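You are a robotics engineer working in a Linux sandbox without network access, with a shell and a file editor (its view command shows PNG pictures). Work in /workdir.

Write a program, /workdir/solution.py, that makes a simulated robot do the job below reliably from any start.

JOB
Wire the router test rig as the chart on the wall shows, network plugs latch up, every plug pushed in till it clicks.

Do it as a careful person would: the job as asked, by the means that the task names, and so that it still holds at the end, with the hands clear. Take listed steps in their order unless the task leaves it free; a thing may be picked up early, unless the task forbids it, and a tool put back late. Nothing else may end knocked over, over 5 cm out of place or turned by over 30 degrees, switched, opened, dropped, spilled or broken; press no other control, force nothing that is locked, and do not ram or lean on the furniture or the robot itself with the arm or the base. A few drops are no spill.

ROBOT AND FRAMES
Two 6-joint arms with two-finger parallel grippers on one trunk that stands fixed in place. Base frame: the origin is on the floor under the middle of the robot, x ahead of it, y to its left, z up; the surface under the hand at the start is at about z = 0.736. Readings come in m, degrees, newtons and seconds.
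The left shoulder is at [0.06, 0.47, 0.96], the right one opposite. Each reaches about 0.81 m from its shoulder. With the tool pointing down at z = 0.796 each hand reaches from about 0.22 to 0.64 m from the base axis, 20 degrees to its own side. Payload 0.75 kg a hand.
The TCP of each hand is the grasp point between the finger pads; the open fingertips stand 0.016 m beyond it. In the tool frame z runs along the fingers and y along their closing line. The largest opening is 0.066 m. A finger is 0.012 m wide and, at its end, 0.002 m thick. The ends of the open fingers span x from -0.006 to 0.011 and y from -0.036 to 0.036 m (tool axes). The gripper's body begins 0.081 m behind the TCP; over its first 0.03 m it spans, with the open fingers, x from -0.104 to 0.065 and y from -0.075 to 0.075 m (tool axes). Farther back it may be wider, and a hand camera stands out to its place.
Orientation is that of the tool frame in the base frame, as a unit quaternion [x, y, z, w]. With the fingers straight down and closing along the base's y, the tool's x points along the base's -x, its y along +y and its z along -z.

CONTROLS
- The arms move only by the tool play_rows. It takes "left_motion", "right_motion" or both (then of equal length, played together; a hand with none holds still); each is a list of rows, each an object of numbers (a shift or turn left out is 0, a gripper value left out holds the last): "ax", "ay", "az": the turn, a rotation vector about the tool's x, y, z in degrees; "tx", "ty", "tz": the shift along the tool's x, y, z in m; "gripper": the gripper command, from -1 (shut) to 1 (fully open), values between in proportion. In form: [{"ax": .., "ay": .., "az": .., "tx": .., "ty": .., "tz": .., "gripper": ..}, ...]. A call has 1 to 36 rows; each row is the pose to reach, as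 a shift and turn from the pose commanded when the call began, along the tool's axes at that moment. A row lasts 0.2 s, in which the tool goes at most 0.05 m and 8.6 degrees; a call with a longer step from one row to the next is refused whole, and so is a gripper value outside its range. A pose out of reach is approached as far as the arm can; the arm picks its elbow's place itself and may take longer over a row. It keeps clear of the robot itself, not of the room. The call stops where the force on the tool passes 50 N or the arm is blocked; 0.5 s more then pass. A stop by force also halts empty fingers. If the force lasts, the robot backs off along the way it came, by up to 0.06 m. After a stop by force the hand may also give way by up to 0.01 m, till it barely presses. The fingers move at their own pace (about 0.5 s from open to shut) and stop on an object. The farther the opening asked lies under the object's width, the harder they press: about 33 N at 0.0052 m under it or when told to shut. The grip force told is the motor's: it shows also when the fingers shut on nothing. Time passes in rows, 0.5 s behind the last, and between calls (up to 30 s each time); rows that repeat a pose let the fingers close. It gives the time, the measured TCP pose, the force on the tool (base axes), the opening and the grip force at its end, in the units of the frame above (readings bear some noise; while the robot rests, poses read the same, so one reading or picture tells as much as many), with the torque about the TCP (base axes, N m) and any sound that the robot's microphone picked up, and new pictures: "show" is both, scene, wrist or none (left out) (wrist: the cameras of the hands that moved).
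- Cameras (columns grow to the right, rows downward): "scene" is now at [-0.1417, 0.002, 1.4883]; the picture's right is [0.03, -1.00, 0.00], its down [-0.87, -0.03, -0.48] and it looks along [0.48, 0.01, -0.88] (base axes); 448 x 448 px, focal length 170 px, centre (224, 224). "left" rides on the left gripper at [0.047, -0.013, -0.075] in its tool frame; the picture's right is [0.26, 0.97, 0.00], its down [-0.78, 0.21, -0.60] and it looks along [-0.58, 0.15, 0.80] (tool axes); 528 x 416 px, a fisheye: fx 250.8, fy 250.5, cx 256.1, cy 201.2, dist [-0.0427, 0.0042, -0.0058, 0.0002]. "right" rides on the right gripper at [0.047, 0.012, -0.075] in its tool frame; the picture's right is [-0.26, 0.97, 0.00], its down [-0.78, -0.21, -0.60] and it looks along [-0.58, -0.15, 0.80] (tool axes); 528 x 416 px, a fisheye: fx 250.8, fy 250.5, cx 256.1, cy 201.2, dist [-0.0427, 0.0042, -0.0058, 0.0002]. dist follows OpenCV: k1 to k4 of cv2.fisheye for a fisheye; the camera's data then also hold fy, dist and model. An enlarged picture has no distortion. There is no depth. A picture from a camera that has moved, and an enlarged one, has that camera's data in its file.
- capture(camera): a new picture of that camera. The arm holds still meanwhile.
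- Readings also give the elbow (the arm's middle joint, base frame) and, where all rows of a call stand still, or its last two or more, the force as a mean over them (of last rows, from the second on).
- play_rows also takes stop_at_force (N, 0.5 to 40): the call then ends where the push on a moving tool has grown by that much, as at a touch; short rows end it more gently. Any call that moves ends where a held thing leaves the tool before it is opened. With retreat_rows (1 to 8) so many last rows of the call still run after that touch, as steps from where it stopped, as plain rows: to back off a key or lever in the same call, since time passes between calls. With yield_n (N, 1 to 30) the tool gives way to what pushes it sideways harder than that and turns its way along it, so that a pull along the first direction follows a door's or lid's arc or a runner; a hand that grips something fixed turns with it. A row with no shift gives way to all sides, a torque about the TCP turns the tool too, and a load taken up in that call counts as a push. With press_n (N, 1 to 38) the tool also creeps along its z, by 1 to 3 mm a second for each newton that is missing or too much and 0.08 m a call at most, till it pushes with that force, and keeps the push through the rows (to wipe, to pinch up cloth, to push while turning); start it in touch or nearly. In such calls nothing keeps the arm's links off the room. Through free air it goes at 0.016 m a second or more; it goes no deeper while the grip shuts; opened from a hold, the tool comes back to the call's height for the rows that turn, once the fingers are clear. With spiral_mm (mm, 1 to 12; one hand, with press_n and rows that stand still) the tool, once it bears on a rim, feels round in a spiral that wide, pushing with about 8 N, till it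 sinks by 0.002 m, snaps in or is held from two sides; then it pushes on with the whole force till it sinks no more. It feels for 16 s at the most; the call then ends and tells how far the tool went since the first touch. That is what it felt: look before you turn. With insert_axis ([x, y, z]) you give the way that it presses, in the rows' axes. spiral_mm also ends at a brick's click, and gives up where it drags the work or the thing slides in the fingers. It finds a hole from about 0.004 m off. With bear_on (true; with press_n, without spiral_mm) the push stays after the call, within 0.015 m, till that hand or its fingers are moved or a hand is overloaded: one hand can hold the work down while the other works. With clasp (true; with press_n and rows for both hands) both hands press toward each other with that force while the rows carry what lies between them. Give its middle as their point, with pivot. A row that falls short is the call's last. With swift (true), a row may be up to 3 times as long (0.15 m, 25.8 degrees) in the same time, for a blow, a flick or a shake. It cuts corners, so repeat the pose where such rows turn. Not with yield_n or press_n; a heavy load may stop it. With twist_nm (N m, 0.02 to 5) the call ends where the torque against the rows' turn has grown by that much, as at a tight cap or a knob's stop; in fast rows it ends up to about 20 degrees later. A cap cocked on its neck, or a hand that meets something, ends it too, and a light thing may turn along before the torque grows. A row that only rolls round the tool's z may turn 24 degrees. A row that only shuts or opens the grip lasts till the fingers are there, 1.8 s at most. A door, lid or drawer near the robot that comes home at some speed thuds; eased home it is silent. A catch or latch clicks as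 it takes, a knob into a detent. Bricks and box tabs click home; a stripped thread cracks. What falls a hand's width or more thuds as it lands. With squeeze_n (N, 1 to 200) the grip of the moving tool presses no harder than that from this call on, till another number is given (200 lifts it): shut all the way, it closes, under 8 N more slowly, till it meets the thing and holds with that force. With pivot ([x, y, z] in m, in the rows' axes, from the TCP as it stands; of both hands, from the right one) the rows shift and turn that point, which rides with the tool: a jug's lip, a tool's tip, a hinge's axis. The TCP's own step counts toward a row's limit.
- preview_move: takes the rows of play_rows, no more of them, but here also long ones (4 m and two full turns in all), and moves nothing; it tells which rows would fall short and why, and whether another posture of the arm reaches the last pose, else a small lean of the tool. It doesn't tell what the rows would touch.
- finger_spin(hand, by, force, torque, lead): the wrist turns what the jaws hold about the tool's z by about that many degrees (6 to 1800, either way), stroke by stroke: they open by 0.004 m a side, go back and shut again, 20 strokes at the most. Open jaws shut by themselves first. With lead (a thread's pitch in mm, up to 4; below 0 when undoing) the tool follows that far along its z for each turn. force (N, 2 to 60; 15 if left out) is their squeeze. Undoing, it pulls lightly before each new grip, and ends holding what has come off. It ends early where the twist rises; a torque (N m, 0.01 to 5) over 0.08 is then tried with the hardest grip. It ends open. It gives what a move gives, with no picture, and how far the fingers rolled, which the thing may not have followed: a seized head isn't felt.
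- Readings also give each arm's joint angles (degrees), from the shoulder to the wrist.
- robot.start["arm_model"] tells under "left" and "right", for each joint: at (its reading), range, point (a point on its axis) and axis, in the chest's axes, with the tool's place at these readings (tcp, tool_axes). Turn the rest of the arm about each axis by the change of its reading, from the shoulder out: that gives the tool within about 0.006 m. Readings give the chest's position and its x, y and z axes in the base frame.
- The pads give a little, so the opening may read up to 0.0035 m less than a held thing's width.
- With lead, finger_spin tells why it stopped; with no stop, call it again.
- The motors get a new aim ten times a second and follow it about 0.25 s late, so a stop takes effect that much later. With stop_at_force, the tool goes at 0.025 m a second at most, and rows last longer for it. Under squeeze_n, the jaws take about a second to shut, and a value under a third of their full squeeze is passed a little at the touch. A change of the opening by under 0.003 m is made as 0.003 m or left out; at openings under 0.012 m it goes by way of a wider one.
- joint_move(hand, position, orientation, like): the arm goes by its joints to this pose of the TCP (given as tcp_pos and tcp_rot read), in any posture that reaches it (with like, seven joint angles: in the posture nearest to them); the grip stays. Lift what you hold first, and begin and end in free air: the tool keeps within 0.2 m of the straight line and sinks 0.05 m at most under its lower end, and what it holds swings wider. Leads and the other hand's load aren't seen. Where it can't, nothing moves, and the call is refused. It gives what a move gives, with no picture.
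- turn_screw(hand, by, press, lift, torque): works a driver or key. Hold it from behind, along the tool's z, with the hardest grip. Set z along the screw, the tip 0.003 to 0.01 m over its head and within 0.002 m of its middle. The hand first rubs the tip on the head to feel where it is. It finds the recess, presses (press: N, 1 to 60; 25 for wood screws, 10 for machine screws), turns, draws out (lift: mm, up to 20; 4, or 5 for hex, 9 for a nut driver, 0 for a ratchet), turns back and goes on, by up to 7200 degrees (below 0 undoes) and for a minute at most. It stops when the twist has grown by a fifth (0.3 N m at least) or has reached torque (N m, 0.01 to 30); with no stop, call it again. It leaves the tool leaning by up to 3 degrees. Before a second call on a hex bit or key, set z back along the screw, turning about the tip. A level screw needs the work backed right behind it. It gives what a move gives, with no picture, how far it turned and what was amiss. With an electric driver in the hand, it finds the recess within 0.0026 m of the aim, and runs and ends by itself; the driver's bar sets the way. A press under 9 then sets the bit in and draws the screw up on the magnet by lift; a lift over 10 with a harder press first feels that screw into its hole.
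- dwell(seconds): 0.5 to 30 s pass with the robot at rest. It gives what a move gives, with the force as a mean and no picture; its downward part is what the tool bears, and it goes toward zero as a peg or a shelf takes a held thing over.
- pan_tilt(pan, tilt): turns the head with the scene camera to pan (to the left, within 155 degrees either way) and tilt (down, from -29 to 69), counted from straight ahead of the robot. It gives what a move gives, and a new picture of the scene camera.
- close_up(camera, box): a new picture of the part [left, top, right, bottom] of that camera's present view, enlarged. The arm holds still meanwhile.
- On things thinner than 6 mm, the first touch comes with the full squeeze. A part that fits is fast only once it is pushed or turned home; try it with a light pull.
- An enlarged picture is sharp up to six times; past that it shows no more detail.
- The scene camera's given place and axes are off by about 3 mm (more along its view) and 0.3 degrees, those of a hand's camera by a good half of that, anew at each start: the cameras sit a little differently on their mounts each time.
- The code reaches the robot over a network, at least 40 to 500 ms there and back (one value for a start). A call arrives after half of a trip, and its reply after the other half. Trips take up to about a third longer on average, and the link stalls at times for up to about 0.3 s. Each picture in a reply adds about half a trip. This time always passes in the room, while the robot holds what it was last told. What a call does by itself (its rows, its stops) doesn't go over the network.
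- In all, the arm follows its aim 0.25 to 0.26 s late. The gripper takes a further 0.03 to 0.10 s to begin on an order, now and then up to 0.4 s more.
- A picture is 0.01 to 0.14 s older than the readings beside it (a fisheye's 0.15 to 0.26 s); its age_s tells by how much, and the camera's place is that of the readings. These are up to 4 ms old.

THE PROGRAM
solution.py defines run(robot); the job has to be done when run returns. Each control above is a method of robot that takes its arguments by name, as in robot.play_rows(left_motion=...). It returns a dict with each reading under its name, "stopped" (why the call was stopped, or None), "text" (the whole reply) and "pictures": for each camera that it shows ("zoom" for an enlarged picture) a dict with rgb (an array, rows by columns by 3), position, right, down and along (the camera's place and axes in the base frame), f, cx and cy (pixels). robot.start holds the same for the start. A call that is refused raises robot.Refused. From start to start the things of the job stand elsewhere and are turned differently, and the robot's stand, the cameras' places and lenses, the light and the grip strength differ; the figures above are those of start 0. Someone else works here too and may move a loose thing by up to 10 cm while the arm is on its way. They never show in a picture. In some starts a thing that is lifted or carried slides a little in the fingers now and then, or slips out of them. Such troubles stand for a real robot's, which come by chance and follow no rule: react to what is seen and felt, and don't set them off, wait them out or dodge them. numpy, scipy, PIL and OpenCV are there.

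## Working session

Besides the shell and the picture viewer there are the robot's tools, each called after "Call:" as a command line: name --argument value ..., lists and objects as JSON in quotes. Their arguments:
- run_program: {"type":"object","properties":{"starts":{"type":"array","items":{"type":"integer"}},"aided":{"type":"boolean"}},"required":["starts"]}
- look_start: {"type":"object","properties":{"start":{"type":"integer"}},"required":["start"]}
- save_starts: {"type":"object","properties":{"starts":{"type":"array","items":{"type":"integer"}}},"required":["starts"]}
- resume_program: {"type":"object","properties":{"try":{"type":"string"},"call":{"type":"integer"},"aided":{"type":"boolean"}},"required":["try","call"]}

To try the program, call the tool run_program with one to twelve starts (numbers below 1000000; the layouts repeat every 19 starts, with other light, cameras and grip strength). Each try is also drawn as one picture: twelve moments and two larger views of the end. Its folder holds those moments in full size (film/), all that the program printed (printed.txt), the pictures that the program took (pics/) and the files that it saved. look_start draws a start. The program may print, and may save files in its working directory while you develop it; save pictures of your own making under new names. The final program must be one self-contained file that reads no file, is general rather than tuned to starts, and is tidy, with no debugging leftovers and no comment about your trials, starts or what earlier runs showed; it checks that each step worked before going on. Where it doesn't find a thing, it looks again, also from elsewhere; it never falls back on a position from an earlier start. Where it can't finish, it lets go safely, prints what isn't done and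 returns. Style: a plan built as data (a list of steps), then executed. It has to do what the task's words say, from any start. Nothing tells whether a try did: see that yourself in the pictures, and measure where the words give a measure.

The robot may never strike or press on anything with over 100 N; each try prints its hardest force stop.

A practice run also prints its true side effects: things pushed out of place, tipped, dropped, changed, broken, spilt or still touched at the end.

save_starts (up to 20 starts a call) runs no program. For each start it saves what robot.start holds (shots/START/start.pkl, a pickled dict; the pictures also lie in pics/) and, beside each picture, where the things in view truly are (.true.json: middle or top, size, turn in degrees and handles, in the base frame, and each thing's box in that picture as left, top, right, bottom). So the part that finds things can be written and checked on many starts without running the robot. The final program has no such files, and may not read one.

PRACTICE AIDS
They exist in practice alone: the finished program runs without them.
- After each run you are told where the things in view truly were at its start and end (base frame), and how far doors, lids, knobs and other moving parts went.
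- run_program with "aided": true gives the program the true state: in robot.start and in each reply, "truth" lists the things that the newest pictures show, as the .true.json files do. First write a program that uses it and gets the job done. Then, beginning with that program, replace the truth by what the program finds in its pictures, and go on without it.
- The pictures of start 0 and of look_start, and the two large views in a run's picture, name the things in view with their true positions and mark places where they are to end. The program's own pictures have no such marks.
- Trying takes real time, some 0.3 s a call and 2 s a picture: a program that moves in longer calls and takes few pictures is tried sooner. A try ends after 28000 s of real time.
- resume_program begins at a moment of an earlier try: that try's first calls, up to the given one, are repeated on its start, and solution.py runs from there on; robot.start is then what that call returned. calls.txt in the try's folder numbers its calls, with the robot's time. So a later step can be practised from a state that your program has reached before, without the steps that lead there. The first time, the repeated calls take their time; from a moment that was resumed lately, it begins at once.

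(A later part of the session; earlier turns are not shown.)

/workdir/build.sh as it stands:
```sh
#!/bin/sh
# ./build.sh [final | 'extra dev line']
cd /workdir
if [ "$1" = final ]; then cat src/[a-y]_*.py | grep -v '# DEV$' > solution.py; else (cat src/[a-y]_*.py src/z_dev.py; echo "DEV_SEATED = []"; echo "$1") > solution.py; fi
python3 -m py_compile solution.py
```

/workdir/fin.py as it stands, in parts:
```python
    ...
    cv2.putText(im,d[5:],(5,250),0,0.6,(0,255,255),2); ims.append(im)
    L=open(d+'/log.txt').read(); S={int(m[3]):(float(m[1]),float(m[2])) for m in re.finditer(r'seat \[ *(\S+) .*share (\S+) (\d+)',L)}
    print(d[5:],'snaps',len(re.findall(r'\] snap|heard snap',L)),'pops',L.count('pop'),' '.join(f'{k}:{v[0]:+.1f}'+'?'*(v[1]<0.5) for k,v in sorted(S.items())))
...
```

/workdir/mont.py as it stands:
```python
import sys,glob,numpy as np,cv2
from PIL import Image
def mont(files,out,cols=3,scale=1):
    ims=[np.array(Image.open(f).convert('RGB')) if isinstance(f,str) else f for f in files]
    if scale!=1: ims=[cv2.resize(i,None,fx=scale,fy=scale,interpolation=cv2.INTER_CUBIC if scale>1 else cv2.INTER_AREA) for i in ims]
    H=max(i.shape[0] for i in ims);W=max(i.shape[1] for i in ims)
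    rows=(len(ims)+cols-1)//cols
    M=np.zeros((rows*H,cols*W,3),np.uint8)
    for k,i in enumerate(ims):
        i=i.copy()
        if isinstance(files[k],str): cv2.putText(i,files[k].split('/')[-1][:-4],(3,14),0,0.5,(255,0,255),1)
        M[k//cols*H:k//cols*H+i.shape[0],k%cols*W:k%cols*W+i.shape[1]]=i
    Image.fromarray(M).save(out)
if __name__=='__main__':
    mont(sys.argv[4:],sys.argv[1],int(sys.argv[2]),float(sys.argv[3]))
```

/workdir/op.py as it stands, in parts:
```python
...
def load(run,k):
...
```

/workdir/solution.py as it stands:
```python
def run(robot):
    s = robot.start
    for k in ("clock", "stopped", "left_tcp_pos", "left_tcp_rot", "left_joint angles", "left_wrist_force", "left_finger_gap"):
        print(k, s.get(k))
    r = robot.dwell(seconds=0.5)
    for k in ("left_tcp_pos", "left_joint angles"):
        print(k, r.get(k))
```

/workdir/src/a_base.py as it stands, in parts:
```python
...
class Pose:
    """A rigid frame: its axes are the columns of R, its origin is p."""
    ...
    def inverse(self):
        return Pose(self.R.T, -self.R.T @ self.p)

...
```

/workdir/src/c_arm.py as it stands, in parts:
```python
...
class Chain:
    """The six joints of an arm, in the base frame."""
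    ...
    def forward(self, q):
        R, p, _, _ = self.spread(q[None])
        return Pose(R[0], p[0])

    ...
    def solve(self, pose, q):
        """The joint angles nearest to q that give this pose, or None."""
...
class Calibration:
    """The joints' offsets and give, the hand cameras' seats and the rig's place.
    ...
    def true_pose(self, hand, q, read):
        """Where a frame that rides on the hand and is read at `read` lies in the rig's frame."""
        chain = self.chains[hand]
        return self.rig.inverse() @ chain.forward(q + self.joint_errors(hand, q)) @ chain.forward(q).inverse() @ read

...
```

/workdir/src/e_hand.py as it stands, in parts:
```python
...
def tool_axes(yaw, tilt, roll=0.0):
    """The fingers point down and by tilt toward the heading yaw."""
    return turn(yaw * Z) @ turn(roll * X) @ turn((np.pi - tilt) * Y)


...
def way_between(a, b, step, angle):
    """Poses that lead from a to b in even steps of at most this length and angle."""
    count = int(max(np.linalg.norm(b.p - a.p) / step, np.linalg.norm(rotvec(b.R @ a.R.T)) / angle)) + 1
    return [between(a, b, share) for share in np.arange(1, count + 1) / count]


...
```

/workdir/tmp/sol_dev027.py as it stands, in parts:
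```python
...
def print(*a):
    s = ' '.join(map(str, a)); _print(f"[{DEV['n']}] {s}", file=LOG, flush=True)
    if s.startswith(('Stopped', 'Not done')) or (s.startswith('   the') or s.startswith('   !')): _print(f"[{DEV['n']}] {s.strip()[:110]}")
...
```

```bash
cd /workdir && ./build.sh final && cmp solution.py old/final_034.py && echo restored && cat src/i_plan.py
```

```text
restored


# ---------------------------------------------------------------- where the fingers have room

TILTS = np.radians([12, 18, 25, 32, 40])
SKEWS = np.radians([0, -18, 18, -34, 34])
EASY_TILT = np.radians(23)
BITE = 5.7 * MM
DEEP_BITE = 8.5 * MM
TRAVEL_HEIGHT = 85 * MM
HOVER = 28 * MM
CABLE_OPENING = 15 * MM


def gripper_points(opening):
    """Points on the edges of the fingers and of the gripper's body, in the tool's frame."""
    fingers = [[across * (6 + 0.315 * up), side * (opening / 2 / MM + min(2 + 0.42 * up, 28)), 16 - up]
               for up in range(0, 75, 6) for across in (-1, 0, 1) for side in (-1, 1)]
    rail = itertools.product((-22, 22), range(-75, 76, 15), (-81,))
    camera = itertools.product((40, 67), (-25, 0, 25), (-72, -100))
    bracket = itertools.product((-104, -70), (-22, 0, 22), (-98, -140))
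    return MM * np.array([*fingers, *rail, *camera, *bracket])


def clearance(points, filled=()):
    """The least distance from these points to the devices and to the plugs in the filled sockets."""
    boxes = [([0, device.right - 2 * MM, -1], [0.2, device.left + 2 * MM, device.height]) for device in DEVICES]
    boxes += [(socket.centre - [45 * MM, 7 * MM, 8 * MM], socket.centre + [0, 7 * MM, 7 * MM]) for socket in filled]
    low, high = np.moveaxis(np.array(boxes), 1, 0)
    out = np.maximum(low - points[:, None], points[:, None] - high)
    return (np.linalg.norm(np.maximum(out, 0), axis=-1) + np.minimum(out.max(-1), 0)).min()


def seated_pose(socket):
    return IDENTITY.shifted(socket.centre + SHAPES[socket.kind].head * X)


def above(tool, height=TRAVEL_HEIGHT):
    """The pose, clear of the devices, from which the tool comes down to this one."""
    return Pose(tool.R, np.array([min(tool.p[0], -65 * MM), tool.p[1], height]))


def fingertip_depth(tilt):
    """How far the fingertips reach below the TCP."""
    return 16 * MM * np.cos(tilt) + 6.2 * MM * abs(np.sin(tilt))


def on_bench(tool, opening):
    """The tool moved up or down between its fingers till the lower fingertip just meets the bench."""
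    up = Z - tool.R[2, 1] * tool.R[:, 1]
    return tool.shifted(-tool(gripper_points(opening))[:, 2].min() / up[2] * up)


def crowding(clutter, tool, opening):
    """How much clutter the fingers would come down on, or close on."""
    points, weights = clutter
    tips = Pose(turn(np.arctan2(-tool.R[0, 1], tool.R[1, 1]) * Z), tool(16 * MM * Z))
    ahead, aside, up = tips.local(points).T
    inside = (ramp(ahead, 11 * MM, 8 * MM) * ramp(ahead + 0.35 * up, -13 * MM, -9 * MM)
              * ramp(np.abs(aside), opening / 2 + 6 * MM, opening / 2 + 3 * MM))
    return float(weights @ inside)


def lying_over(clutter, plug):
    """How much clutter lies on or hangs over the front of a plug."""
    points, weights = clutter
    ahead, aside, _ = plug.pose.local(points).T
    return float(weights @ ((ahead > -18 * MM) & (ahead < 2 * MM) & (np.abs(aside) < plug.shape.width / 2 + 3 * MM)))


def covering(connection, places):
    """How far a lead, once it is plugged in, will bar the fingers from these places on the bench; up to 1."""
    left, right = (socket.y for socket in connection.sockets)
    angles, depth = np.linspace(0, np.pi, 50), 0.62 * CABLES[connection.colour] * MM - (left - right) / 2
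    loop = np.c_[-32 * MM - depth * np.sin(angles), (left + right) / 2 + (left - right) / 2 * np.cos(angles)]
    bodies = list(itertools.product(np.linspace(-32 * MM, 0, 5), (left, right)))
    raised = 1 - 0.6 * (connection.colour == "black") * ramp(places[..., 0], -0.08, -0.12)
    return np.maximum(raised * ramp(KDTree(loop).query(places[..., :2])[0], 26 * MM, 10 * MM),
                      ramp(KDTree(bodies).query(places[..., :2])[0], 36 * MM, 24 * MM))


def landing(connection, socket):
    """The sockets under which a stiff network lead pushes its loose plug when the other goes into this socket."""
    left, right = connection.sockets
    return {other for other in SOCKETS
            if socket.kind == "network" and right.y < other.y < left.y and abs(other.y - socket.y) < 0.1}


@dataclass(frozen=True)
class Hold:
    """A way to take a plug. The pads meet it `grip` behind its tip; as they shut they turn it by `skew`."""
    hand: Hand
    tilt: float
    grip: float
    skew: float = 0.0
    opening: float = 24 * MM
    back_out: bool = False

    @property
    def stance(self):
        return self.hand, self.tilt, self.skew

    def tool(self, pose, bite=DEEP_BITE):
        """The tool's pose for taking a plug at this pose. The fingertips reach so far below its axis, or to the bench."""
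        yaw, tilt, pinch = yaw_of(pose) + self.skew, self.tilt - pitch_of(pose), pose(-self.grip * X)
        floor, depth = max(0.0, pinch[2] - bite), fingertip_depth(tilt)
        place = pinch * [1, 1, 0] - (depth - BITE) * np.tan(tilt) * heading(yaw)
        return Pose(tool_axes(yaw, tilt), place + (floor + depth) * Z)

    def carrying(self, pose):
        """The tool's pose when the plug in its fingers has this pose."""
        return replace(self, skew=0.0).tool(pose, BITE)


# ---------------------------------------------------------------- planning

@dataclass
class Step:
    """One move of a plug on its way to a socket.

    "plug in" takes it there, and "push home" finishes that where it was left in the mouth. "hand over",
    "turn over" and "unplug" lay it down at `place` for another hold, "lay aside" to make way for another
    lead. "tug" takes its cable at `place` and draws the plug into the open by `pull`. A step that only
    finds out how the plug truly lies ends as a "look".
    """
    action: str
    plug: Plug
    socket: Socket
    hold: Hold
    cost: float
    place: Pose = None
    pull: np.ndarray = None


class Planner:
    """Decides which plug goes where, by which hand and in which order."""

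    def __init__(self, hands, connections):
        self.hands, self.connections = hands, connections
        self.bench = self.clutter = None
        self.filled, self.taken = [], []
        self.mates, self.holds, self.bench_strains, self.socket_strains = {}, {}, {}, {}

    def socket_strain(self, hold, socket):
        key = hold.hand, hold.tilt, hold.grip, socket
        if key not in self.socket_strains:
            tool = hold.carrying(seated_pose(socket))
            tightness = (8 - clearance(tool(gripper_points(24 * MM))) / MM) / 5.5
            self.socket_strains[key] = max(tightness, hold.hand.strain([above(tool), tool.shifted(6 * MM * X)]))
        return self.socket_strains[key]

    def bench_strain(self, hold, plug):
        key = hold.stance, plug
        if key not in self.bench_strains:
            tool = hold.tool(plug.pose)
            self.bench_strains[key] = hold.hand.strain([above(tool), tool])
        return self.bench_strains[key]

    def has_room(self, tool, opening):
        points = tool(gripper_points(opening))
        return clearance(np.vstack([points, points + HOVER / 2 * Z, points + HOVER * Z]), self.filled) > 2 * MM

    def is_seen(self, place):
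        """Whether a place on the bench shows, with some room toward the robot."""
        return not self.bench.at(self.bench.hidden, [place, place - 12 * MM * X]).any()

    def in_the_open(self, pose, shape):
        """Whether a plug at this pose lies well on the part of the bench that is seen and reached."""
        ends = pose([[0, 0, 0], [-shape.length, 0, 0]])
        return bool((ends[:, 0] < -25 * MM).all() and (np.abs(ends[:, 1] - 0.03) < 0.33).all()
                    and not self.bench.at(self.bench.hidden, ends - 10 * MM * X).any())

    def has_slack(self, plug, place, behind=0.0):
        """Whether the cable stays slack when its point so far behind the plug is brought to this place."""
        mate = self.mates[plug]
        return not mate.socket or np.linalg.norm(place - mate.collar) < 0.78 * (CABLES[plug.colour] * MM - behind)

    def count(self, socket, *actions):
        """How often steps of these kinds were taken for a socket."""
        return sum(taken.socket == socket and taken.action in actions for taken in self.taken)

    def connection_of(self, socket):
        return next(connection for connection in self.connections if socket in connection.sockets)

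    def unfinished(self, besides):
        return [connection for connection in self.connections
                if besides not in connection.sockets and not set(connection.sockets) <= set(self.filled)]

    def priced(self, step):
        """The step, made dearer by each time that the like of it was taken for its socket before."""
        alike = [taken for taken in self.taken if (taken.action, taken.socket) == (step.action, step.socket)]
        return replace(step, cost=step.cost + sum(2.0 + 1.5 * (taken.hold.stance == step.hold.stance) for taken in alike))

    def bench_holds(self, plug):
        """The ways that there is room to take a loose plug: rows of cost and hold, the best first."""
        shape, clutter, found = plug.shape, self.clutter.around(plug, within=0.07), []
        covered, buried = lying_over(clutter, plug) > 0.3, self.clutter.buried(plug) > 0.5
        for tilt, skew, back in itertools.product(TILTS, SKEWS, np.array([0, 2.5, 4.5]) * MM):
            hold = Hold(None, tilt, shape.grip + back, skew, back_out=covered)
            tool, span = hold.tool(plug.pose), shape.width / np.cos(skew) + 14 * MM * abs(np.tan(skew))
            options = [(6 * crowding(clutter, tool, span + play) + 40 * (14 * MM - play), span + play)
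                       for play in np.array([14, 10, 7]) * MM if self.has_room(tool, span + play)]
            if options:
                cost, opening = min(options)
                cost += covered + 12 * buried + 2 * abs(tilt - EASY_TILT) + 3 * abs(skew) + back * (100 + 1200 * abs(skew))
                found += [(cost, replace(hold, hand=hand, opening=opening)) for hand in self.hands]
        return sorted(found, key=lambda row: row[0])

    def socket_holds(self, socket, grip):
        """The ways to hold a plug that sits in a socket: rows of cost and hold, the best first."""
        holds = [Hold(hand, tilt, grip) for hand in self.hands for tilt in TILTS]
        found = [(self.socket_strain(hold, socket) ** 2 + 2 * abs(hold.tilt - EASY_TILT), hold)
                 for hold in holds if self.socket_strain(hold, socket) < 1]
        return sorted(found, key=lambda row: row[0])

    def take(self, plug, socket):
        """The cheapest step that takes a loose plug in the fingers toward a socket."""
        best = Step("plug in", plug, socket, None, 50.0)
        for cost, hold in self.holds[plug]:
            if cost < best.cost and self.bench_strain(hold, plug) < 1:
                cost, strain = cost + 3 * plug.misses + self.bench_strain(hold, plug) ** 2, self.socket_strain(hold, socket)
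                step = (Step("plug in", plug, socket, hold, cost + strain ** 2) if strain < 1
                        else Step("hand over", plug, socket, hold, cost + 3))
                best = min(best, self.priced(step), key=lambda step: step.cost)
        return best

    def tug(self, plug, socket):
        """The cheapest step that draws a plug into the open by its cable, or None."""
        cable = self.clutter.cables[plug]
        clutter, points = self.clutter.around(plug, cable), self.bench.places(cable, 2.5 * MM)
        pulled = [taken.pull for taken in self.taken if taken.action == "tug" and taken.socket == socket]
        easy, options = Hold(None, EASY_TILT, plug.shape.grip), []
        for index in range(2, len(points) - 2, 2):
            ahead = points[index - 2] - points[index + 2]
            place, behind = lying(points[index], ahead), (index + 1) * CABLE_STEP * MM
            cost = 6 * crowding(clutter, Hold(None, TILTS[0], 0.0).tool(place), CABLE_OPENING) + 15 * behind
            cost += 3 * ramp(self.clutter.from_fastened(place.p, self.mates[plug]), 28 * MM, 16 * MM)
            if cost > 5 or not self.is_seen(place.p) or self.bench.at(self.bench.maps[plug.colour], [place.p])[0] < 0.3:
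                continue
            for swerve, length in itertools.product(np.radians(np.arange(-120, 121, 30)), (0.03, 0.05, 0.07, 0.1)):
                pull = -length * heading(yaw_of(place) + swerve)
                way = unit((plug.middle - place.p - 0.5 * pull) * [1, 1, 0])
                end = lying(place.p + pull + (behind + plug.shape.length) * way, way)
                if (np.linalg.norm(plug.collar - place.p - pull) > behind + 18 * MM and self.in_the_open(end, plug.shape)
                        and self.has_slack(plug, place.p + pull, behind) and self.is_seen(place.p + pull)):
                    effort = 2.6 + 8 * length + 0.6 * abs(swerve) + 2 * self.passing(place.p, pull)
                    effort += sum(np.linalg.norm(pull - other) < 0.03 for other in pulled)
                    outcome = 6 * crowding(clutter, easy.tool(end), 28 * MM) + 6 * abs(end.p[1] - socket.y)
                    options.append((cost + effort + outcome + 0.4 * abs(yaw_of(end)), place, pull, CABLE_OPENING))
        step = self.first_tug(plug, socket, sorted(options, key=lambda option: option[0])[:60], TILTS[:3])
        return step and self.priced(step)

    def rake(self, plug, socket):
        """The last resort: a tug that grabs any part of a lead, from any side, and draws it toward the open bench; or None."""
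        strays = self.clutter.strays((plug, self.mates[plug]))
        clutter, hanging = self.clutter.everything(), (self.clutter.hanging, np.full(len(self.clutter.hanging), 0.1))
        tried = [taken.place.p for taken in self.taken if taken.action == "tug"]
        goal, options = np.array([-0.13, np.clip(socket.y, -0.2, 0.25), 0.0]), []
        for point in filter(self.is_seen, strays[::len(strays) // 60 + 1]):
            toward = unit((goal - point) * [1, 1, 0])
            pulls = [0.07 * turn(swerve * Z) @ toward for swerve in (0, -0.5, 0.5, -1, 1)]
            pulls = [pull for pull in pulls
                     if (point + pull)[0] < -0.06 and self.is_seen(point + pull) and self.has_slack(plug, point + pull)]
            if not pulls:
                continue
            pull = min(pulls, key=lambda pull: self.passing(point, pull))
            cost = 9 + 10 * np.linalg.norm(point - plug.middle) + self.passing(point, pull)
            cost += 3 * sum(np.linalg.norm(point - other) < 12 * MM for other in tried)
            for yaw, opening in itertools.product(np.radians(np.arange(-75, 90, 15)), np.array([18, 28, 40]) * MM):
                place = lying(point, heading(yaw))
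                tool = Hold(None, TILTS[0], 0.0).tool(place)
                caught = crowding(clutter, tool, opening - 12 * MM)
                trodden = crowding(clutter, tool, opening) - caught + crowding(hanging, tool, opening)
                options.append((cost + 6 * trodden - 2 * min(caught, 1) + 30 * opening, place, pull, opening))
        return self.first_tug(plug, socket, sorted(options, key=lambda option: option[0]), TILTS)

    def passing(self, start, pull):
        """How often, out of four, the fingers come near a raised cable during a pull."""
        return (self.clutter.from_raised(np.linspace(start, start + pull, 5)[1:]) < 16 * MM).sum()

    def first_tug(self, plug, socket, options, tilts):
        """The first of these tugs (rows of cost, place, pull and opening) that a hand can make, or None."""
        for (cost, place, pull, opening), tilt, skew in itertools.product(options, tilts, (0.0, np.pi)):
            hold = Hold(None, tilt, 0.0, skew, opening)
            tools = [hold.tool(place), hold.tool(place).shifted(pull)]
            if abs(wrap(yaw_of(place) + skew)) < 1.8 and all(self.has_room(tool, opening) for tool in tools):
                for hand in self.hands:
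                    if hand.strain([above(tools[0]), *tools]) < 1:
                        return Step("tug", plug, socket, replace(hold, hand=hand), cost, place, pull)
        return None

    def in_socket(self, action, plug, grip, cost):
        """The cheapest step of this kind for a plug that sits in a socket, or None."""
        steps = [self.priced(Step(action, plug, plug.socket, hold, cost + own))
                 for own, hold in self.socket_holds(plug.socket, grip)]
        return min(steps, key=lambda step: step.cost, default=None)

    def fetch(self, step):
        """The step itself or, where that is cheaper, a tug at its cable or a fresh start with the whole lead."""
        options, mate = [step], self.mates[step.plug]
        if step.cost > 4.5:
            options.append(self.tug(step.plug, step.socket))
        if min(option.cost for option in options if option) > 13 and (step.plug.score or mate.socket):
            options.append(self.rake(step.plug, step.socket))
        if step.cost > 17 and mate.socket:
            options.append(self.in_socket("unplug", mate, mate.shape.grip + 2 * MM, 17 + 4 * self.count(mate.socket, "unplug")))
        return min(filter(None, options), key=lambda option: option.cost)

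    def mend(self, plug, lead):
        """The step that a plug in a socket still needs, or None."""
        partner, = set(self.connection_of(plug.socket).sockets) - {plug.socket}
        astray = lead.margin > 10 and self.mates[plug].socket != (partner if partner in self.filled else None)
        if plug.home and not astray:
            return None
        pushes = self.count(plug.socket, "push home", "unplug") % 4
        action = "unplug" if astray or pushes == 3 else "push home"
        by_neck = action == "push home" and pushes != 1
        return self.in_socket(action, plug, plug.shape.neck if by_neck else plug.shape.grip + 2 * MM, -20)

    def assign(self, colour, leads):
        """Shares out the sockets among the leads of a colour: rows of lead, connection and steps."""
        own = [lead for lead in leads if lead.plugs[0].colour == colour]
        wanted = [connection for connection in self.connections if connection.colour == colour]
        options = []
        for chosen in itertools.permutations(wanted, len(own)):
            for ways in itertools.product((1, -1), repeat=len(own)):
                rows = [(lead, connection, list(zip(lead.plugs[::way], connection.sockets)))
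                        for lead, connection, way in zip(own, chosen, ways)]
                if all(plug.socket == (socket if socket in self.filled else None)
                       for _, _, ends in rows for plug, socket in ends):
                    options.append([(lead, connection, [self.take(*end) for end in ends if not end[0].socket])
                                    for lead, connection, ends in rows])

        def effort(steps):
            """Short ways are best, and a lead whose ends needn't cross."""
            crossed = len(steps) == 2 and (steps[0].plug.pose.local(steps[1].plug.collar)[1]
                                           > steps[1].plug.pose.local(steps[0].plug.collar)[1])
            return (sum(min(step.cost, 8) + 60 * np.sum((step.plug.pose.p - step.socket.centre) ** 2) for step in steps)
                    + crossed * (1 if colour == "black" else 5))

        return min(options, key=lambda rows: sum(effort(steps) for _, _, steps in rows), default=[])

    def blocking(self, connection):
        """How many other leads would have no clear place for their second plug once this one is in."""
        def blocked(other, filled):
            firsts = [socket for socket in other.sockets if socket in filled] or other.sockets
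            return all(landing(other, socket) & filled for socket in firsts)

        return sum(blocked(other, {*self.filled, *connection.sockets}) > blocked(other, {*self.filled})
                   for other in self.unfinished(connection.sockets[0]))

    def delay(self, lead, connection):
        """Reasons to leave a lead for later: it is in doubt, or would be in the way of others."""
        cost = 12 * self.blocking(connection)
        cost += 3 * sum(covering(connection, plug.pinch) for plug in self.holds if plug not in lead.plugs)
        if any(plug.socket for plug in lead.plugs):
            cost += 1.5 * max(0.0, 8 - lead.margin) - 8
        return cost + sum(10 * max(0.0, 0.8 - plug.score) for plug in lead.plugs if plug.score)

    def stranding(self, step):
        """How awkwardly the lead's other plug would come to lie if this one went in first."""
        mate, socket = self.mates[step.plug], step.socket
        if mate.socket or step.plug.socket:
            return 0.0
        cost = 2 * len(landing(self.connection_of(socket), socket) & set(self.filled))
        if CABLES[mate.colour] > 250:
            passed = (mate.pinch[1] - socket.y) * (mate.pinch[1] - step.plug.pinch[1]) < 0
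            return cost + 2.5 * max(passed, ramp(abs(mate.pinch[1] - socket.y), 30 * MM, 12 * MM))
        tip = seated_pose(socket)(step.plug.pose.local(mate.pose.p))
        return cost + 40 * max(0.0, tip[0] + 5 * MM) + 80 * max(0.0, -0.29 - tip[1])

    def make_way(self, first, takes):
        """The steps that lay aside the plugs over which the lead of the first step will hang."""
        connection, steps = self.connection_of(first.socket), []
        for take in takes:
            if (take.socket not in connection.sockets and take.cost < 7 and self.count(take.socket, "lay aside") < 2
                    and take.plug.score > 0.8 and covering(connection, take.plug.pinch) > 0.6):
                step = replace(take, action="lay aside")
                place = self.free_place(step)
                if place and covering(connection, place(-step.plug.shape.grip * X)) < 0.3:
                    steps.append(step)
        return steps

    def plan(self, bench, leads):
        """The steps that can be taken now, the most pressing first."""
        self.mates = {plug: mate for lead in leads for plug, mate in (lead.plugs, lead.plugs[::-1])}
        self.bench, self.clutter, self.bench_strains = bench, Clutter(bench, leads), {}
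        self.filled = [plug.socket for plug in self.mates if plug.socket]
        self.holds = {plug: self.bench_holds(plug) if plug.score else [] for plug in self.mates if not plug.socket}
        plan, takes = [self.mend(plug, lead) for lead in leads for plug in lead.plugs if plug.socket], []
        for colour in COLOURS:
            for lead, connection, steps in self.assign(colour, leads):
                takes += steps
                steps = [self.fetch(step) for step in steps]
                shared = self.delay(lead, connection) + 0.3 * sum(min(step.cost, 8) for step in steps)
                plan += [replace(step, cost=0.7 * step.cost + self.stranding(step) + shared) for step in steps]
        plan = sorted((step for step in plan if step and step.hold), key=lambda step: step.cost)
        return self.make_way(plan[0], takes) + plan if plan and plan[0].action == "plug in" else plan

    def free_place(self, step):
        """An open place to lay the plug down, from where a hand can take it on to its socket; or None."""
        plug, shape, mate = step.plug, step.plug.shape, self.mates[step.plug]
        x, y, yaws = (axis.ravel() for axis in np.mgrid[-0.19:-0.035:0.01, -0.28:0.3:0.005, -0.6:0.61:0.3])
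        tips, ways = np.c_[x, y, np.full(len(x), BITE)], np.c_[np.cos(yaws), np.sin(yaws), np.zeros(len(x))]
        bodies = tips - np.linspace(5 * MM, 38 * MM, 6)[:, None, None] * ways
        room = KDTree(self.clutter.around(plug)[0][:, :2]).query(bodies[..., :2])[0].min(0)
        pinches = tips - shape.grip * ways
        costs = 250 * np.maximum(0, 19 * MM - room) + 0.5 * np.abs(yaws)
        costs += 3 * (self.clutter.from_raised(tips - np.linspace(0.05, 0.09, 4)[:, None, None] * ways).min(0) < 10 * MM)
        costs += sum(3 * covering(other, pinches) for other in self.unfinished(step.socket))
        costs += sum(1.5 * (np.linalg.norm(tips - taken.place.p, axis=1) < 25 * MM) for taken in self.taken
                     if taken.socket == step.socket and taken.place and taken.action != "tug")
        costs += 3 * ((pinches[:, 1] - mate.pinch[1]) * (plug.pinch[1] - mate.pinch[1]) < 0)
        to_here, to_socket = {"lay aside": (20, 2), "unplug": (5, 0)}.get(step.action, (5, 7.5))
        costs += to_here * np.linalg.norm(pinches - plug.pinch + 0.08 * X * bool(plug.socket), axis=1)
        costs += to_socket * np.linalg.norm(tips - step.socket.centre, axis=1)
        onward = [hold for _, hold in self.socket_holds(step.socket, shape.grip + 2.5 * MM)]
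        if step.action == "lay aside":
            onward.append(step.hold)
        for index in np.argsort(costs)[:2500]:
            pose = lying(tips[index], ways[index])
            tool = step.hold.carrying(pose)
            if (self.in_the_open(pose, shape) and self.has_slack(plug, pose(-shape.length * X)) and self.has_room(tool, 28 * MM)
                    and step.hold.hand.strain([tool]) < 0.95
                    and any(hold.hand.strain([above(hold.tool(pose)), hold.tool(pose)]) < 0.8 for hold in onward)):
                return pose
        return None
```

```bash
cd /workdir && cat dl.py ed.py fin2.py; ls runs/032_start39 runs/029_start47 | head -60
```

```text
import glob,json,pickle,sys,time
from PIL import Image
from mont import mont
for _f in sorted(glob.glob('/workdir/src/[a-y]_*.py')): exec(compile(open(_f).read(),_f,'exec'))
np.set_printoptions(precision=4,suppress=True,linewidth=220)
def loadpic(f):
    p={k:(np.array(v) if isinstance(v,list) else v) for k,v in json.load(open(f[:-4]+'.json')).items()}
    p['rgb']=np.array(Image.open(f).convert('RGB')); return p
def survey(i):
    d=glob.glob(f'/workdir/runs/00[456]_start{i}')[0]
    return [View(loadpic(f'{d}/pics/00{k}_zoom.png')) for k in (4,5,6,7)]
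def truth0(i): return json.load(open(f'/workdir/shots/{i}/pics/000_scene.true.json'))['things']
def u8(a,g=1): return np.ascontiguousarray(np.clip(a*g,0,255).astype(np.uint8))
def rig_of(i): return Pose(*pickle.load(open('/workdir/tmp/rigs.pkl','rb'))[i])
def bench_views(i):
    rig=rig_of(i); return [v.seen_from(rig.inverse()@v.pose) for v in survey(i)[1:]]
def fat(p): return {**p,'rgb':cv2.imdecode(p['png'],-1)} if 'png' in p else p
def dev(*a): pass
def sub(f,a,b):
    f='/workdir/src/'+[n for n in __import__('os').listdir('/workdir/src') if n.startswith(f+'_')][0]
    s=open(f).read(); assert s.count(a)==1,(f,s.count(a),a); open(f,'w').write(s.replace(a,b))
def between(f,a,b,new):
    import os
    s=open('/workdir/src/'+[n for n in os.listdir('/workdir/src') if n.startswith(f+'_')][0]).read(); i=s.index(a); j=s.index(b,i) if b else len(s); sub(f,s[i:j],new)
"""fin2.py RUN: last head-camera survey of each try of the final build, and its printed troubles"""
from dl import *
ims=[]
for d in sorted(sum((glob.glob(f'runs/{a}*') for a in sys.argv[1:]),[])):
    rig=find_rig([View(loadpic(f'{d}/pics/00{i}_zoom.png')) for i in (4,5,6)])
    fs=[f for f in sorted(glob.glob(d+'/pics/*_zoom.png'),key=lambda f:int(f.split('/')[-1].split('_')[0])) if json.load(open(f[:-4]+'.json'))['position'][2]>1.3][-3:]
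    V=[View(loadpic(f)) for f in fs]
    im=u8(mosaic([v.seen_from(rig.inverse()@v.pose) for v in V],grid([-0.075,0.0,0.028],-Y,-X,(0.66,0.22),0.6*MM))[0],1.25)
    im=cv2.resize(im,(600,200),interpolation=cv2.INTER_AREA); cv2.putText(im,d[9:],(5,192),0,0.5,(0,255,255),2); ims.append(im)
    L=open(d+'/printed.txt').read().split('\n')
    print(d[9:],fs[-1].split('/')[-1][:-9],'of',len(open(d+'/calls.txt').readlines()),'done',sum(l.startswith('Done') for l in L),[l.strip()[4:50] for l in L if l.startswith(('   ','Stopped','Not'))])
mont(ims,'tmp/a.png',2,1)
runs/029_start47:
cal.pkl
calls.txt
film
film.png
log.txt
notes.pkl
pics
pics.pkl
printed.txt
solution.py
survey_00.jpg
survey_01.jpg
survey_02.jpg
survey_03.jpg
survey_04.jpg
survey_05.jpg
survey_06.jpg
survey_07.jpg
survey_08.jpg
survey_09.jpg
survey_10.jpg
survey_11.jpg
survey_12.jpg
survey_13.jpg
survey_14.jpg
survey_15.jpg
survey_16.jpg
survey_17.jpg
survey_18.jpg
survey_19.jpg
surveys.pkl

runs/032_start39:
cal.pkl
calls.txt
film
film.png
log.txt
notes.pkl
pics
pics.pkl
printed.txt
solution.py
survey_00.jpg
survey_01.jpg
survey_02.jpg
survey_03.jpg
survey_04.jpg
survey_05.jpg
survey_06.jpg
survey_07.jpg
survey_08.jpg
survey_09.jpg
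survey_10.jpg
survey_11.jpg
survey_12.jpg
survey_13.jpg
survey_14.jpg
survey_15.jpg
```

```bash
cd /workdir && cat > tmp/w1.py <<'E'
from dl import *
for d in sorted(glob.glob('runs/02[79]_*')+glob.glob('runs/032_*')):
    N=pickle.load(open(d+'/notes.pkl','rb'))
    q=np.degrees(np.array([n[3] for n in N])); m=np.degrees(np.array([n[4] for n in N])); ids=[n[0] for n in N]
    o=np.argsort(q[:,4])[:4]
    print(d[5:], 'n<25:',(q[:,4]<25).sum(),'n<12:',(q[:,4]<12).sum(),[(ids[i],N[i][1][0],round(q[i,4]),round(q[i,3])) for i in o], 'maxq3',round(np.abs(q[:,3]).max()),'maxq5',round(np.abs(q[:,5]).max()), 'wristmiss',round(np.abs(q-m)[:,3:].max(),1))
model=pickle.load(open(d+'/cal.pkl','rb'))[0]
print(model['left']['range'])
E
python3 -c "exec(open('tmp/w1.py').read())"
```

```text
027_start32 n<25: 33 n<12: 3 [(87, 'r', 3, 10), (95, 'r', 9, -50), (94, 'r', 12, -40), (81, 'r', 13, 88)] maxq3 88 maxq5 133 wristmiss 170.9
027_start33 n<25: 48 n<12: 11 [(195, 'l', -97, 181), (194, 'l', -26, 153), (192, 'l', -25, 153), (189, 'l', -17, 132)] maxq3 181 maxq5 182 wristmiss 28.5
027_start34 n<25: 46 n<12: 0 [(364, 'l', 14, -87), (490, 'l', 14, -4), (366, 'l', 15, -108), (367, 'l', 15, -108)] maxq3 121 maxq5 157 wristmiss 2.3
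027_start35 n<25: 32 n<12: 0 [(215, 'l', 18, -52), (216, 'l', 18, -52), (218, 'l', 18, -49), (219, 'l', 18, -48)] maxq3 138 maxq5 162 wristmiss 2.1
027_start36 n<25: 41 n<12: 1 [(445, 'r', 10, 40), (443, 'r', 13, 31), (444, 'r', 13, 31), (447, 'r', 13, 27)] maxq3 133 maxq5 169 wristmiss 2.3
027_start37 n<25: 53 n<12: 0 [(391, 'l', 12, 9), (389, 'l', 14, 0), (155, 'r', 15, -63), (154, 'r', 15, -64)] maxq3 122 maxq5 162 wristmiss 2.3
029_start38 n<25: 33 n<12: 0 [(116, 'l', 13, 60), (114, 'l', 15, 49), (115, 'l', 15, 49), (119, 'l', 15, 50)] maxq3 72 maxq5 141 wristmiss 3.3
029_start42 n<25: 64 n<12: 0 [(194, 'l', 14, -18), (195, 'l', 14, -18), (197, 'l', 14, -17), (198, 'l', 15, -17)] maxq3 75 maxq5 128 wristmiss 1.9
029_start43 n<25: 37 n<12: 0 [(116, 'l', 14, -47), (117, 'l', 14, -46), (119, 'l', 15, -45), (120, 'l', 15, -43)] maxq3 89 maxq5 136 wristmiss 2.8
029_start47 n<25: 36 n<12: 0 [(91, 'l', 17, -49), (324, 'r', 17, -8), (92, 'l', 17, -48), (94, 'l', 17, -46)] maxq3 112 maxq5 163 wristmiss 7.3
029_start49 n<25: 27 n<12: 0 [(324, 'l', 17, -51), (325, 'l', 17, -50), (222, 'l', 18, 10), (327, 'l', 18, -47)] maxq3 72 maxq5 129 wristmiss 2.1
029_start50 n<25: 47 n<12: 0 [(251, 'l', 16, 26), (139, 'l', 17, -49), (143, 'l', 17, -47), (144, 'l', 17, -47)] maxq3 60 maxq5 130 wristmiss 1.4
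032_start39 n<25: 53 n<12: 0 [(428, 'r', 17, -104), (429, 'r', 17, -104), (426, 'r', 17, -92), (433, 'r', 17, -102)] maxq3 110 maxq5 138 wristmiss 2.1
032_start40 n<25: 47 n<12: 1 [(368, 'l', 5, 165), (370, 'l', 14, 115), (369, 'l', 14, 104), (357, 'l', 15, 107)] maxq3 250 maxq5 217 wristmiss 75.3
032_start41 n<25: 35 n<12: 0 [(229, 'l', 16, -47), (230, 'l', 16, -47), (368, 'r', 16, -82), (232, 'l', 16, -44)] maxq3 82 maxq5 133 wristmiss 2.0
032_start44 n<25: 42 n<12: 0 [(89, 'r', 12, 27), (87, 'r', 15, 23), (88, 'r', 15, 23), (118, 'l', 15, 7)] maxq3 55 maxq5 133 wristmiss 1.8
032_start45 n<25: 53 n<12: 0 [(86, 'l', 15, 31), (300, 'r', 17, -57), (301, 'r', 17, -56), (302, 'r', 17, -55)] maxq3 76 maxq5 133 wristmiss 1.6
032_start46 n<25: 28 n<12: 0 [(151, 'r', 14, -49), (150, 'r', 16, -42), (153, 'r', 17, -41), (155, 'r', 19, -56)] maxq3 118 maxq5 164 wristmiss 5.3
032_start48 n<25: 48 n<12: 0 [(368, 'l', 14, -17), (417, 'l', 16, -38), (367, 'l', 17, -14), (415, 'l', 17, -31)] maxq3 63 maxq5 137 wristmiss 2.5
032_start66 n<25: 41 n<12: 0 [(91, 'l', 17, -45), (92, 'l', 17, -44), (94, 'l', 18, -43), (95, 'l', 18, -42)] maxq3 122 maxq5 163 wristmiss 4.1
[[-175.0, 175.0], [-104.0, 70.0], [0.0, 0.0], [2.0, 178.0], [-175.0, 175.0], [-105.0, 126.0], [-175.0, 175.0]]
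```

```bash
cd /workdir && cat > tmp/w2.py <<'E'
from dl import *
model=pickle.load(open('runs/032_start39/cal.pkl','rb'))[0]
chest=np.array([0,0,.96])
CH={h:Chain(model[h],chest) for h in HANDS}
def mount(h):
    s=1 if h=='left' else -1
    A=np.array([[0.26*s,0.97,0],[-0.78,0.21*s,-0.6],[-0.58,0.15*s,0.8]]).T
    return Pose(Rotation.from_matrix(A).as_matrix(),np.array([0.047,-0.0125*s,-0.075]))
for d in sorted(glob.glob('runs/034_*')):
    out=[]
    for f in sorted(glob.glob(d+'/pics/*_zoom.json')):
        j=json.load(open(f))
        if j['position'][2]>1.3: continue
        cam=Pose(Rotation.from_matrix(np.array([j['right'],j['down'],j['along']]).T).as_matrix(),np.array(j['position']))
        h=min(HANDS,key=lambda h:abs((cam@mount(h).inverse()).R[2,1]))
        tool=cam@mount(h).inverse(); s=1 if h=='left' else -1
        ch=CH[h]; q=ch.solve(Pose(tool_axes(0,0.3),np.array([0.35,0.25*s,0.87])),ch.at)
        for p in way_between(ch.forward(q),tool,0.03,0.1):
            q2=ch.solve(p,q); q=q if q2 is None else q2
        out.append((round(np.degrees(q[4])),round(np.degrees(q[3])),f[-13:-10],h[0],round(np.degrees(np.arccos(-tool.R[2,2]))),tuple((tool.p*1000).round().astype(int).tolist())))
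    print(d[9:],sorted(out)[:3])
E
python3 -c "exec(open('tmp/w2.py').read())"; grep -h -B1 "stopped" runs/034_*/printed.txt
```

```text
start100 [(19, -46, '238', 'l', 26, (452, 265, 774)), (20, -8, '172', 'l', 19, (461, 280, 775)), (22, -53, '078', 'r', 27, (428, -246, 772))]
start101 [(17, -50, '109', 'l', 24, (423, 290, 769)), (19, -35, '174', 'r', 21, (422, -268, 768)), (19, -20, '170', 'r', 20, (434, -236, 768))]
start102 [(17, -62, '335', 'r', 26, (393, -296, 783)), (20, 19, '104', 'l', 32, (378, -17, 785)), (21, -65, '302', 'r', 26, (335, -246, 784))]
start103 [(15, -43, '183', 'r', 25, (434, -241, 772)), (18, -60, '186', 'r', 27, (426, -265, 768)), (21, -51, '238', 'l', 25, (411, 243, 770))]
start104 [(19, -77, '316', 'r', 31, (395, -293, 794)), (20, -50, '105', 'l', 26, (440, 247, 772)), (20, -9, '364', 'r', 20, (391, -160, 772))]
start105 [(18, -10, '381', 'l', 18, (390, 217, 771)), (19, -53, '519', 'l', 27, (438, 256, 770)), (21, -26, '403', 'l', 18, (434, 296, 769))]
start106 [(20, -18, '294', 'l', 17, (424, 317, 776)), (21, 13, '262', 'l', 14, (381, 295, 779)), (22, -24, '353', 'l', 18, (424, 280, 776))]
start107 [(17, -52, '267', 'l', 26, (422, 281, 781)), (18, -57, '073', 'r', 26, (396, -257, 778)), (21, -48, '264', 'l', 26, (430, 257, 784))]
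start108 [(10, -10, '524', 'r', 26, (397, -161, 773)), (13, -60, '472', 'r', 27, (426, -278, 779)), (18, -67, '462', 'r', 24, (297, -250, 781))]
start109 [(17, 7, '228', 'l', 20, (432, 254, 780)), (17, 84, '192', 'l', 25, (279, 284, 786)), (19, 93, '197', 'l', 27, (276, 288, 782))]
start110 [(13, -78, '362', 'l', 25, (385, 343, 775)), (15, -104, '359', 'l', 27, (314, 321, 778)), (15, -84, '351', 'l', 25, (318, 323, 782))]
start118 [(4, -188, '277', 'l', 31, (436, 335, 781)), (16, -14, '224', 'l', 19, (451, 408, 779)), (17, -47, '319', 'l', 25, (453, 314, 779))]
plug in: green plug, switch 3, right hand
   the right hand was stopped: stopped in row 6 (right hand): the force on the tool passed its limit at 50 N (the readings are from after the stop); the commanded pose is now the measured one
--
plug in: blue plug, router WAN, left hand
   the left hand was stopped: stopped in row 4 (left hand): the arm was blocked; the commanded pose is now the measured one
```

```bash
cd /workdir && cat > tmp/w3.py <<'E'
from dl import *
for d,a,b in (('027_start32',76,98),('027_start33',180,200),('032_start40',352,376),('027_start36',436,449)):
    d='runs/'+d; N=pickle.load(open(d+'/notes.pkl','rb'))
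    model,values,r,p=pickle.load(open(d+'/cal.pkl','rb'))
    C=Calibration({h:Chain(model[h],np.array([0,0,.96])) for h in HANDS},Pose(r,p)); C.values=values
    L=[l.rstrip()[:150] for l in open(d+'/log.txt') if l.startswith('[') and a-8<=int(l[1:l.index(']')])<=b]
    print(d); 
    rows=[(int(l[1:l.index(']')])+.5,l) for l in L]
    for n in N:
        if a<=n[0]<=b:
            T=C.true_pose(n[1],n[3],C.chains[n[1]].forward(n[3]))
            rows.append((n[0],f"  {n[0]} len {n[8]} want {np.degrees(n[3][3:]).round()} got {np.degrees(n[4][3:]).round()} p {(T.p*1000).round()} tilt {np.degrees(np.arccos(-T.R[2,2])):.0f} yaw {np.degrees(np.arctan2(-T.R[0,1],T.R[1,1])):.0f}"))
    for _,l in sorted(rows,key=lambda r:r[0]): print(l)
E
python3 -c "exec(open('tmp/w3.py').read())"
```

```text
runs/027_start32
[68]       press [10.7  0.  -2. ] -> [11.2  0.  -4.6] snap ): the force on the tool passed its limit
[71]       seat [-2.4  0.   0.1] [-0.2 -0.1 -0.8] share 0.91 13
[77]    survey [37, 21, 21] 0 unseen
[77] plug in: green plug, switch 3, right hand
[77]       at [ -86.6 -224.6    6.3] [63.2 -1.  -0.3] tilt 25 skew 0 grip 25 open 28 [(12, 'p', -7.3), (5, 'p', 1.4), (7, 'p', 1.8), (8, 'p', 2.0), (2
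  78 len 16 want [ 54.  20. -99.] got [ 53.  20. -98.] p [-100. -252.   45.] tilt 26 yaw 63
[79]       spot [ -84.  -224.7    5. ] [ 62.5  -1.6 -10. ] share 0.91 gap 31.9
  80 len 2 want [  74.   13. -119.] got [  75.   13. -119.] p [ -99. -251.   32.] tilt 27 yaw 62
  81 len 5 want [  88.   13. -133.] got [  88.   13. -134.] p [ -99. -251.   15.] tilt 27 yaw 62
[81]       low [-0.3 -1.1  0.5] force [-13.1  -8.3  20.2]
[82]       shut [-6.9  2.7 -0.5] gap 13.6
  83 len 4 want [  72.   14. -117.] got [  72.   13. -117.] p [-112. -249.   43.] tilt 27 yaw 64
[84]       gauge [ -97.  -221.3   29.4] [66.2 -0.6 -7.3] share 0.84 gap 13.4
[84]       latch 0.14
  85 len 15 want [-50.  20.  82.] got [ 81.   0. -89.] p [ -52. -193.   42.] tilt 26 yaw -2
[85]    the robot refused: row 4 steps farther than a row can; nothing moved
  87 len 3 want [ 10.   3. -17.] got [ 117.    9. -134.] p [ -97. -217.   70.] tilt 29 yaw 35
[91]    survey [38, 32, 29] 0 unseen
[91] plug in: green plug, switch 3, right hand
[91]       at [ -44.1 -242.9    5.9] [33.5 -0.2 -0.3] tilt 18 skew 0 grip 28 open 24 [(12, 'p', -4.4), (5, 'p', 1.4), (7, 'p', 1.8), (8, 'p', 2.0), (2
  92 len 15 want [  7.  16. -20.] got [  6.  17. -20.] p [ -70. -260.   45.] tilt 18 yaw 34
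[93]       spot [ -43.4 -243.1    5.5] [33.5 -1.9 -9.9] share 0.92 gap 32.3
  94 len 2 want [-40.  12.  28.] got [-40.  11.  27.] p [ -71. -258.   33.] tilt 22 yaw 34
  95 len 5 want [-50.   9.  38.] got [-49.  10.  36.] p [ -71. -258.   16.] tilt 22 yaw 34
[95]       low [ 0.4 -0.6  0.7] force [-14.3  -5.2  22.3]
[96]       shut [-1.8  3.4 -0.3] gap 13.9
  97 len 4 want [-38.  13.  26.] got [-37.  13.  25.] p [ -79. -255.   44.] tilt 22 yaw 34
[98]       gauge [ -49.9 -237.8   29.4] [35.4 -1.5 -3.8] share 0.89 gap 13.6
[98]       latch 0.17
runs/027_start33
[173]    survey [97, 40, 38] 0 unseen
[173] plug in: blue plug, modem LAN, left hand
[173]       at [-113.6  293.8    6. ] [-53.3  -0.1  -0. ] tilt 25 skew 0 grip 25 open 28 [(0, 'p', 3.7), (2, 'p', 4.8), (4, 't', 6.0), (10, 'p', 7.5),
[175]       spot [-113.9  295.1    4.6] [-53.5  -0.4  -1. ] share 0.96 gap 33.7
[177]       low [-0.1  1.7 -1.1] force [-10.4   6.1  19.2]
[178]       shut [-5.9 -3.1 -1.4] gap 13.2
[180]       gauge [-123.7  290.    29.4] [-57.3  -0.3  -0.7] share 0.89 gap 13.2
[180]       latch 0.21
  181 len 14 want [126. -16. -95.] got [124. -16. -94.] p [-53. 286.  39.] tilt 25 yaw 3
  182 len 1 want [126. -16. -96.] got [127. -17. -96.] p [-51. 286.  39.] tilt 25 yaw 3
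[183]       gauge [-18.2 285.8  28.3] [ 0.5  0.1 -0. ] share 0.91 gap 13.2
[183]       socket 0.94 [-1.1  0.3]
[183]       held [-25.7  -1.5  24.4] room 7.9
  184 len 1 want [128. -17. -98.] got [129. -17. -99.] p [-46. 285.  39.] tilt 25 yaw 3
  185 len 1 want [ 129.  -17. -100.] got [ 130.  -16. -101.] p [-42. 285.  39.] tilt 25 yaw 3
  186 len 1 want [ 130.  -17. -101.] got [ 130.  -17. -101.] p [-39. 285.  39.] tilt 25 yaw 3
  187 len 1 want [ 131.  -17. -102.] got [ 131.  -17. -102.] p [-36. 285.  39.] tilt 25 yaw 3
  188 len 1 want [ 132.  -17. -103.] got [ 130.  -17. -101.] p [-33. 285.  39.] tilt 25 yaw 3
  189 len 1 want [ 132.  -17. -104.] got [ 130.  -17. -101.] p [-31. 285.  39.] tilt 25 yaw 3
[190]       press [1.7 0.  0.1] -> [14.3 -0.2 -1.8] snap : it sank and bears again, or is held from
  192 len 3 want [ 153.  -25. -126.] got [ 152.  -25. -125.] p [-23. 284.  62.] tilt 21 yaw 3
[193]       seat [ 0.8 -0.7  0.1] [ 0.4  0.4 -0.2] share 0.86 0
  194 len 2 want [ 153.  -26. -126.] got [ 154.  -26. -126.] p [-29. 285.  70.] tilt 21 yaw 3
  195 len 11 want [ 181.  -97. -182.] got [ 175.  -68. -157.] p [-266.  462.  335.] tilt 0 yaw 4
[199]    survey [92, 25, 39] 0 unseen
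[199] plug in: blue plug, router WAN, left hand
[199]       at [-114.6  164.6    5.9] [-74.1  -0.1   0.3] tilt 18 skew 0 grip 28 open 28 [(2, 'p', -5.4), (4, 't', 6.0), (10, 'p', 7.5), (7, 'p', 15.6
  200 len 18 want [ 31.  24. -66.] got [ 31.  24. -66.] p [-123.  194.   45.] tilt 18 yaw -74
runs/032_start40
[346]       press [ 2.7 -0.1  0.2] -> [13.7 -0.3 -0.7] snap : it sank and bears again, or is held from
[349]       seat [ 0.3 -0.1  0.1] [-0.2  0.3 -0.1] share 0.85 2
  352 len 13 want [ 1. 99. -4.] got [ 2. 99. -4.] p [-228.  381.  334.] tilt 0 yaw -7
[356]    survey [90, 87, 9] 0 unseen
[356] lay aside: black plug, modem 9 V, left hand
[356]       at [ -4.2 257.8   5.1] [-35.9   0.9  -0.1] tilt 32 skew 0 grip 22 open 25 [(1, 'l', 1.4), (0, 'p', -3.5), (1, 'p', 14.0), (6, 'p', 14.3)]
  357 len 14 want [ 107.   15. -127.] got [ 104.   15. -125.] p [-27. 274.  45.] tilt 31 yaw -36
[358]       spot [ -1.6 257.5   3.6] [-36.5   0.1   0. ] share 0.83 gap 31.9
  359 len 1 want [ 118.   17. -140.] got [ 119.   17. -141.] p [-25. 274.  31.] tilt 32 yaw -36
  360 len 1 want [ 118.   17. -140.] got [ 120.   17. -142.] p [-25. 274.  31.] tilt 32 yaw -36
  361 len 5 want [ 128.   19. -150.] got [ 129.   19. -151.] p [-25. 274.  13.] tilt 32 yaw -36
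[361]       low [ 1.6  0.  -0.2] force [-8.9  2.2 14.4]
[362]       shut [ 1.8 -3.  -0.2] gap 10.3
  363 len 4 want [ 117.   17. -139.] got [ 118.   17. -140.] p [-29. 271.  42.] tilt 33 yaw -37
[364]       gauge [ -6.7 256.2  29.3] [-37.    0.    0.4] share 0.85 gap 10.3
  365 len 12 want [ 250.   22. -217.] got [ 174.   15. -175.] p [-66. 239.  39.] tilt 33 yaw -0
  366 len 7 want [ 240.   24. -206.] got [ 175.   12. -175.] p [-66. 239.  19.] tilt 33 yaw -0
  368 len 4 want [ 165.    5. -165.] got [ 120.   15. -128.] p [-34. 307.  70.] tilt 31 yaw -14
[368]       stop stopped in row 7 (left hand): the force on the tool passed its limit at 50 N (the readings are from after the stop); the commanded po
  369 len 3 want [ 104.   14. -112.] got [ 106.   14. -113.] p [ -8. 299.  70.] tilt 34 yaw -21
  370 len 4 want [ 115.   14. -122.] got [ 117.   13. -122.] p [-65. 299.  85.] tilt 34 yaw -21
  371 len 11 want [ 1. 99. -4.] got [-0. 99. -2.] p [-228.  381.  334.] tilt 0 yaw -7
[375]    survey [84, 82, 20] 0 unseen
[375] lay aside: black plug, modem 9 V, left hand
[375]       at [ -1.  308.8   5.2] [-0.2  0.7 -0. ] tilt 12 skew 0 grip 26 open 25 [(1, 'l', 0.9), (0, 'p', -2.6), (1, 'p', 14.4), (6, 'p', 15.8)]
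  376 len 13 want [-5. 27. 20.] got [-5. 26. 19.] p [-29. 309.  45.] tilt 11 yaw -0
runs/027_start36
[431]       press [ 0.5  0.3 -0.7] -> [13.2  0.7 -3.3] snap ): it sank and bears again, or is held fro
[434]       seat [-0.3  0.6  0.1] [-0.   0.8  0.5] share 0.89 12
  436 len 11 want [ 2. 97. -6.] got [ 2. 97. -6.] p [-207. -453.  327.] tilt 0 yaw 1
[440]    survey [65, 65, 124] 0 unseen
[440] plug in: green plug, disk station LAN, right hand
[440]       at [  -0.9 -227.4    5.7] [11.9  0.6  0.3] tilt 18 skew 0 grip 25 open 28 [(13, 'p', -7.2)]
  441 len 15 want [-17.  22.  38.] got [-18.  22.  38.] p [ -29. -233.   45.] tilt 17 yaw 12
[442]       spot [  -0.9 -227.4    5.4] [11.9 -0.3 12.6] share 0.86 gap 31.7
  443 len 3 want [ 31.  13. -12.] got [ 31.  13. -12.] p [ -28. -237.   34.] tilt 22 yaw 12
  444 len 1 want [ 31.  13. -12.] got [ 31.  13. -12.] p [ -28. -237.   34.] tilt 22 yaw 12
  445 len 5 want [ 40.  10. -20.] got [ 37.  10. -18.] p [ -28. -237.   17.] tilt 22 yaw 12
[445]       low [ 0.6 -0.4 -0.1] force [-7.4 -6.  14.1]
[446]       shut [ 0.7 -2.1 -1.9] gap 13.0
  447 len 4 want [27. 13. -7.] got [28. 13. -9.] p [ -34. -239.   43.] tilt 22 yaw 12
[448]       gauge [  -6.4 -231.4   30.7] [11.  -0.8 13. ] share 0.89 gap 13.0
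[448]       latch 0.28
  449 len 9 want [-29.  21.  59.] got [-30.  21.  60.] p [ -47. -269.   41.] tilt 18 yaw 1
```

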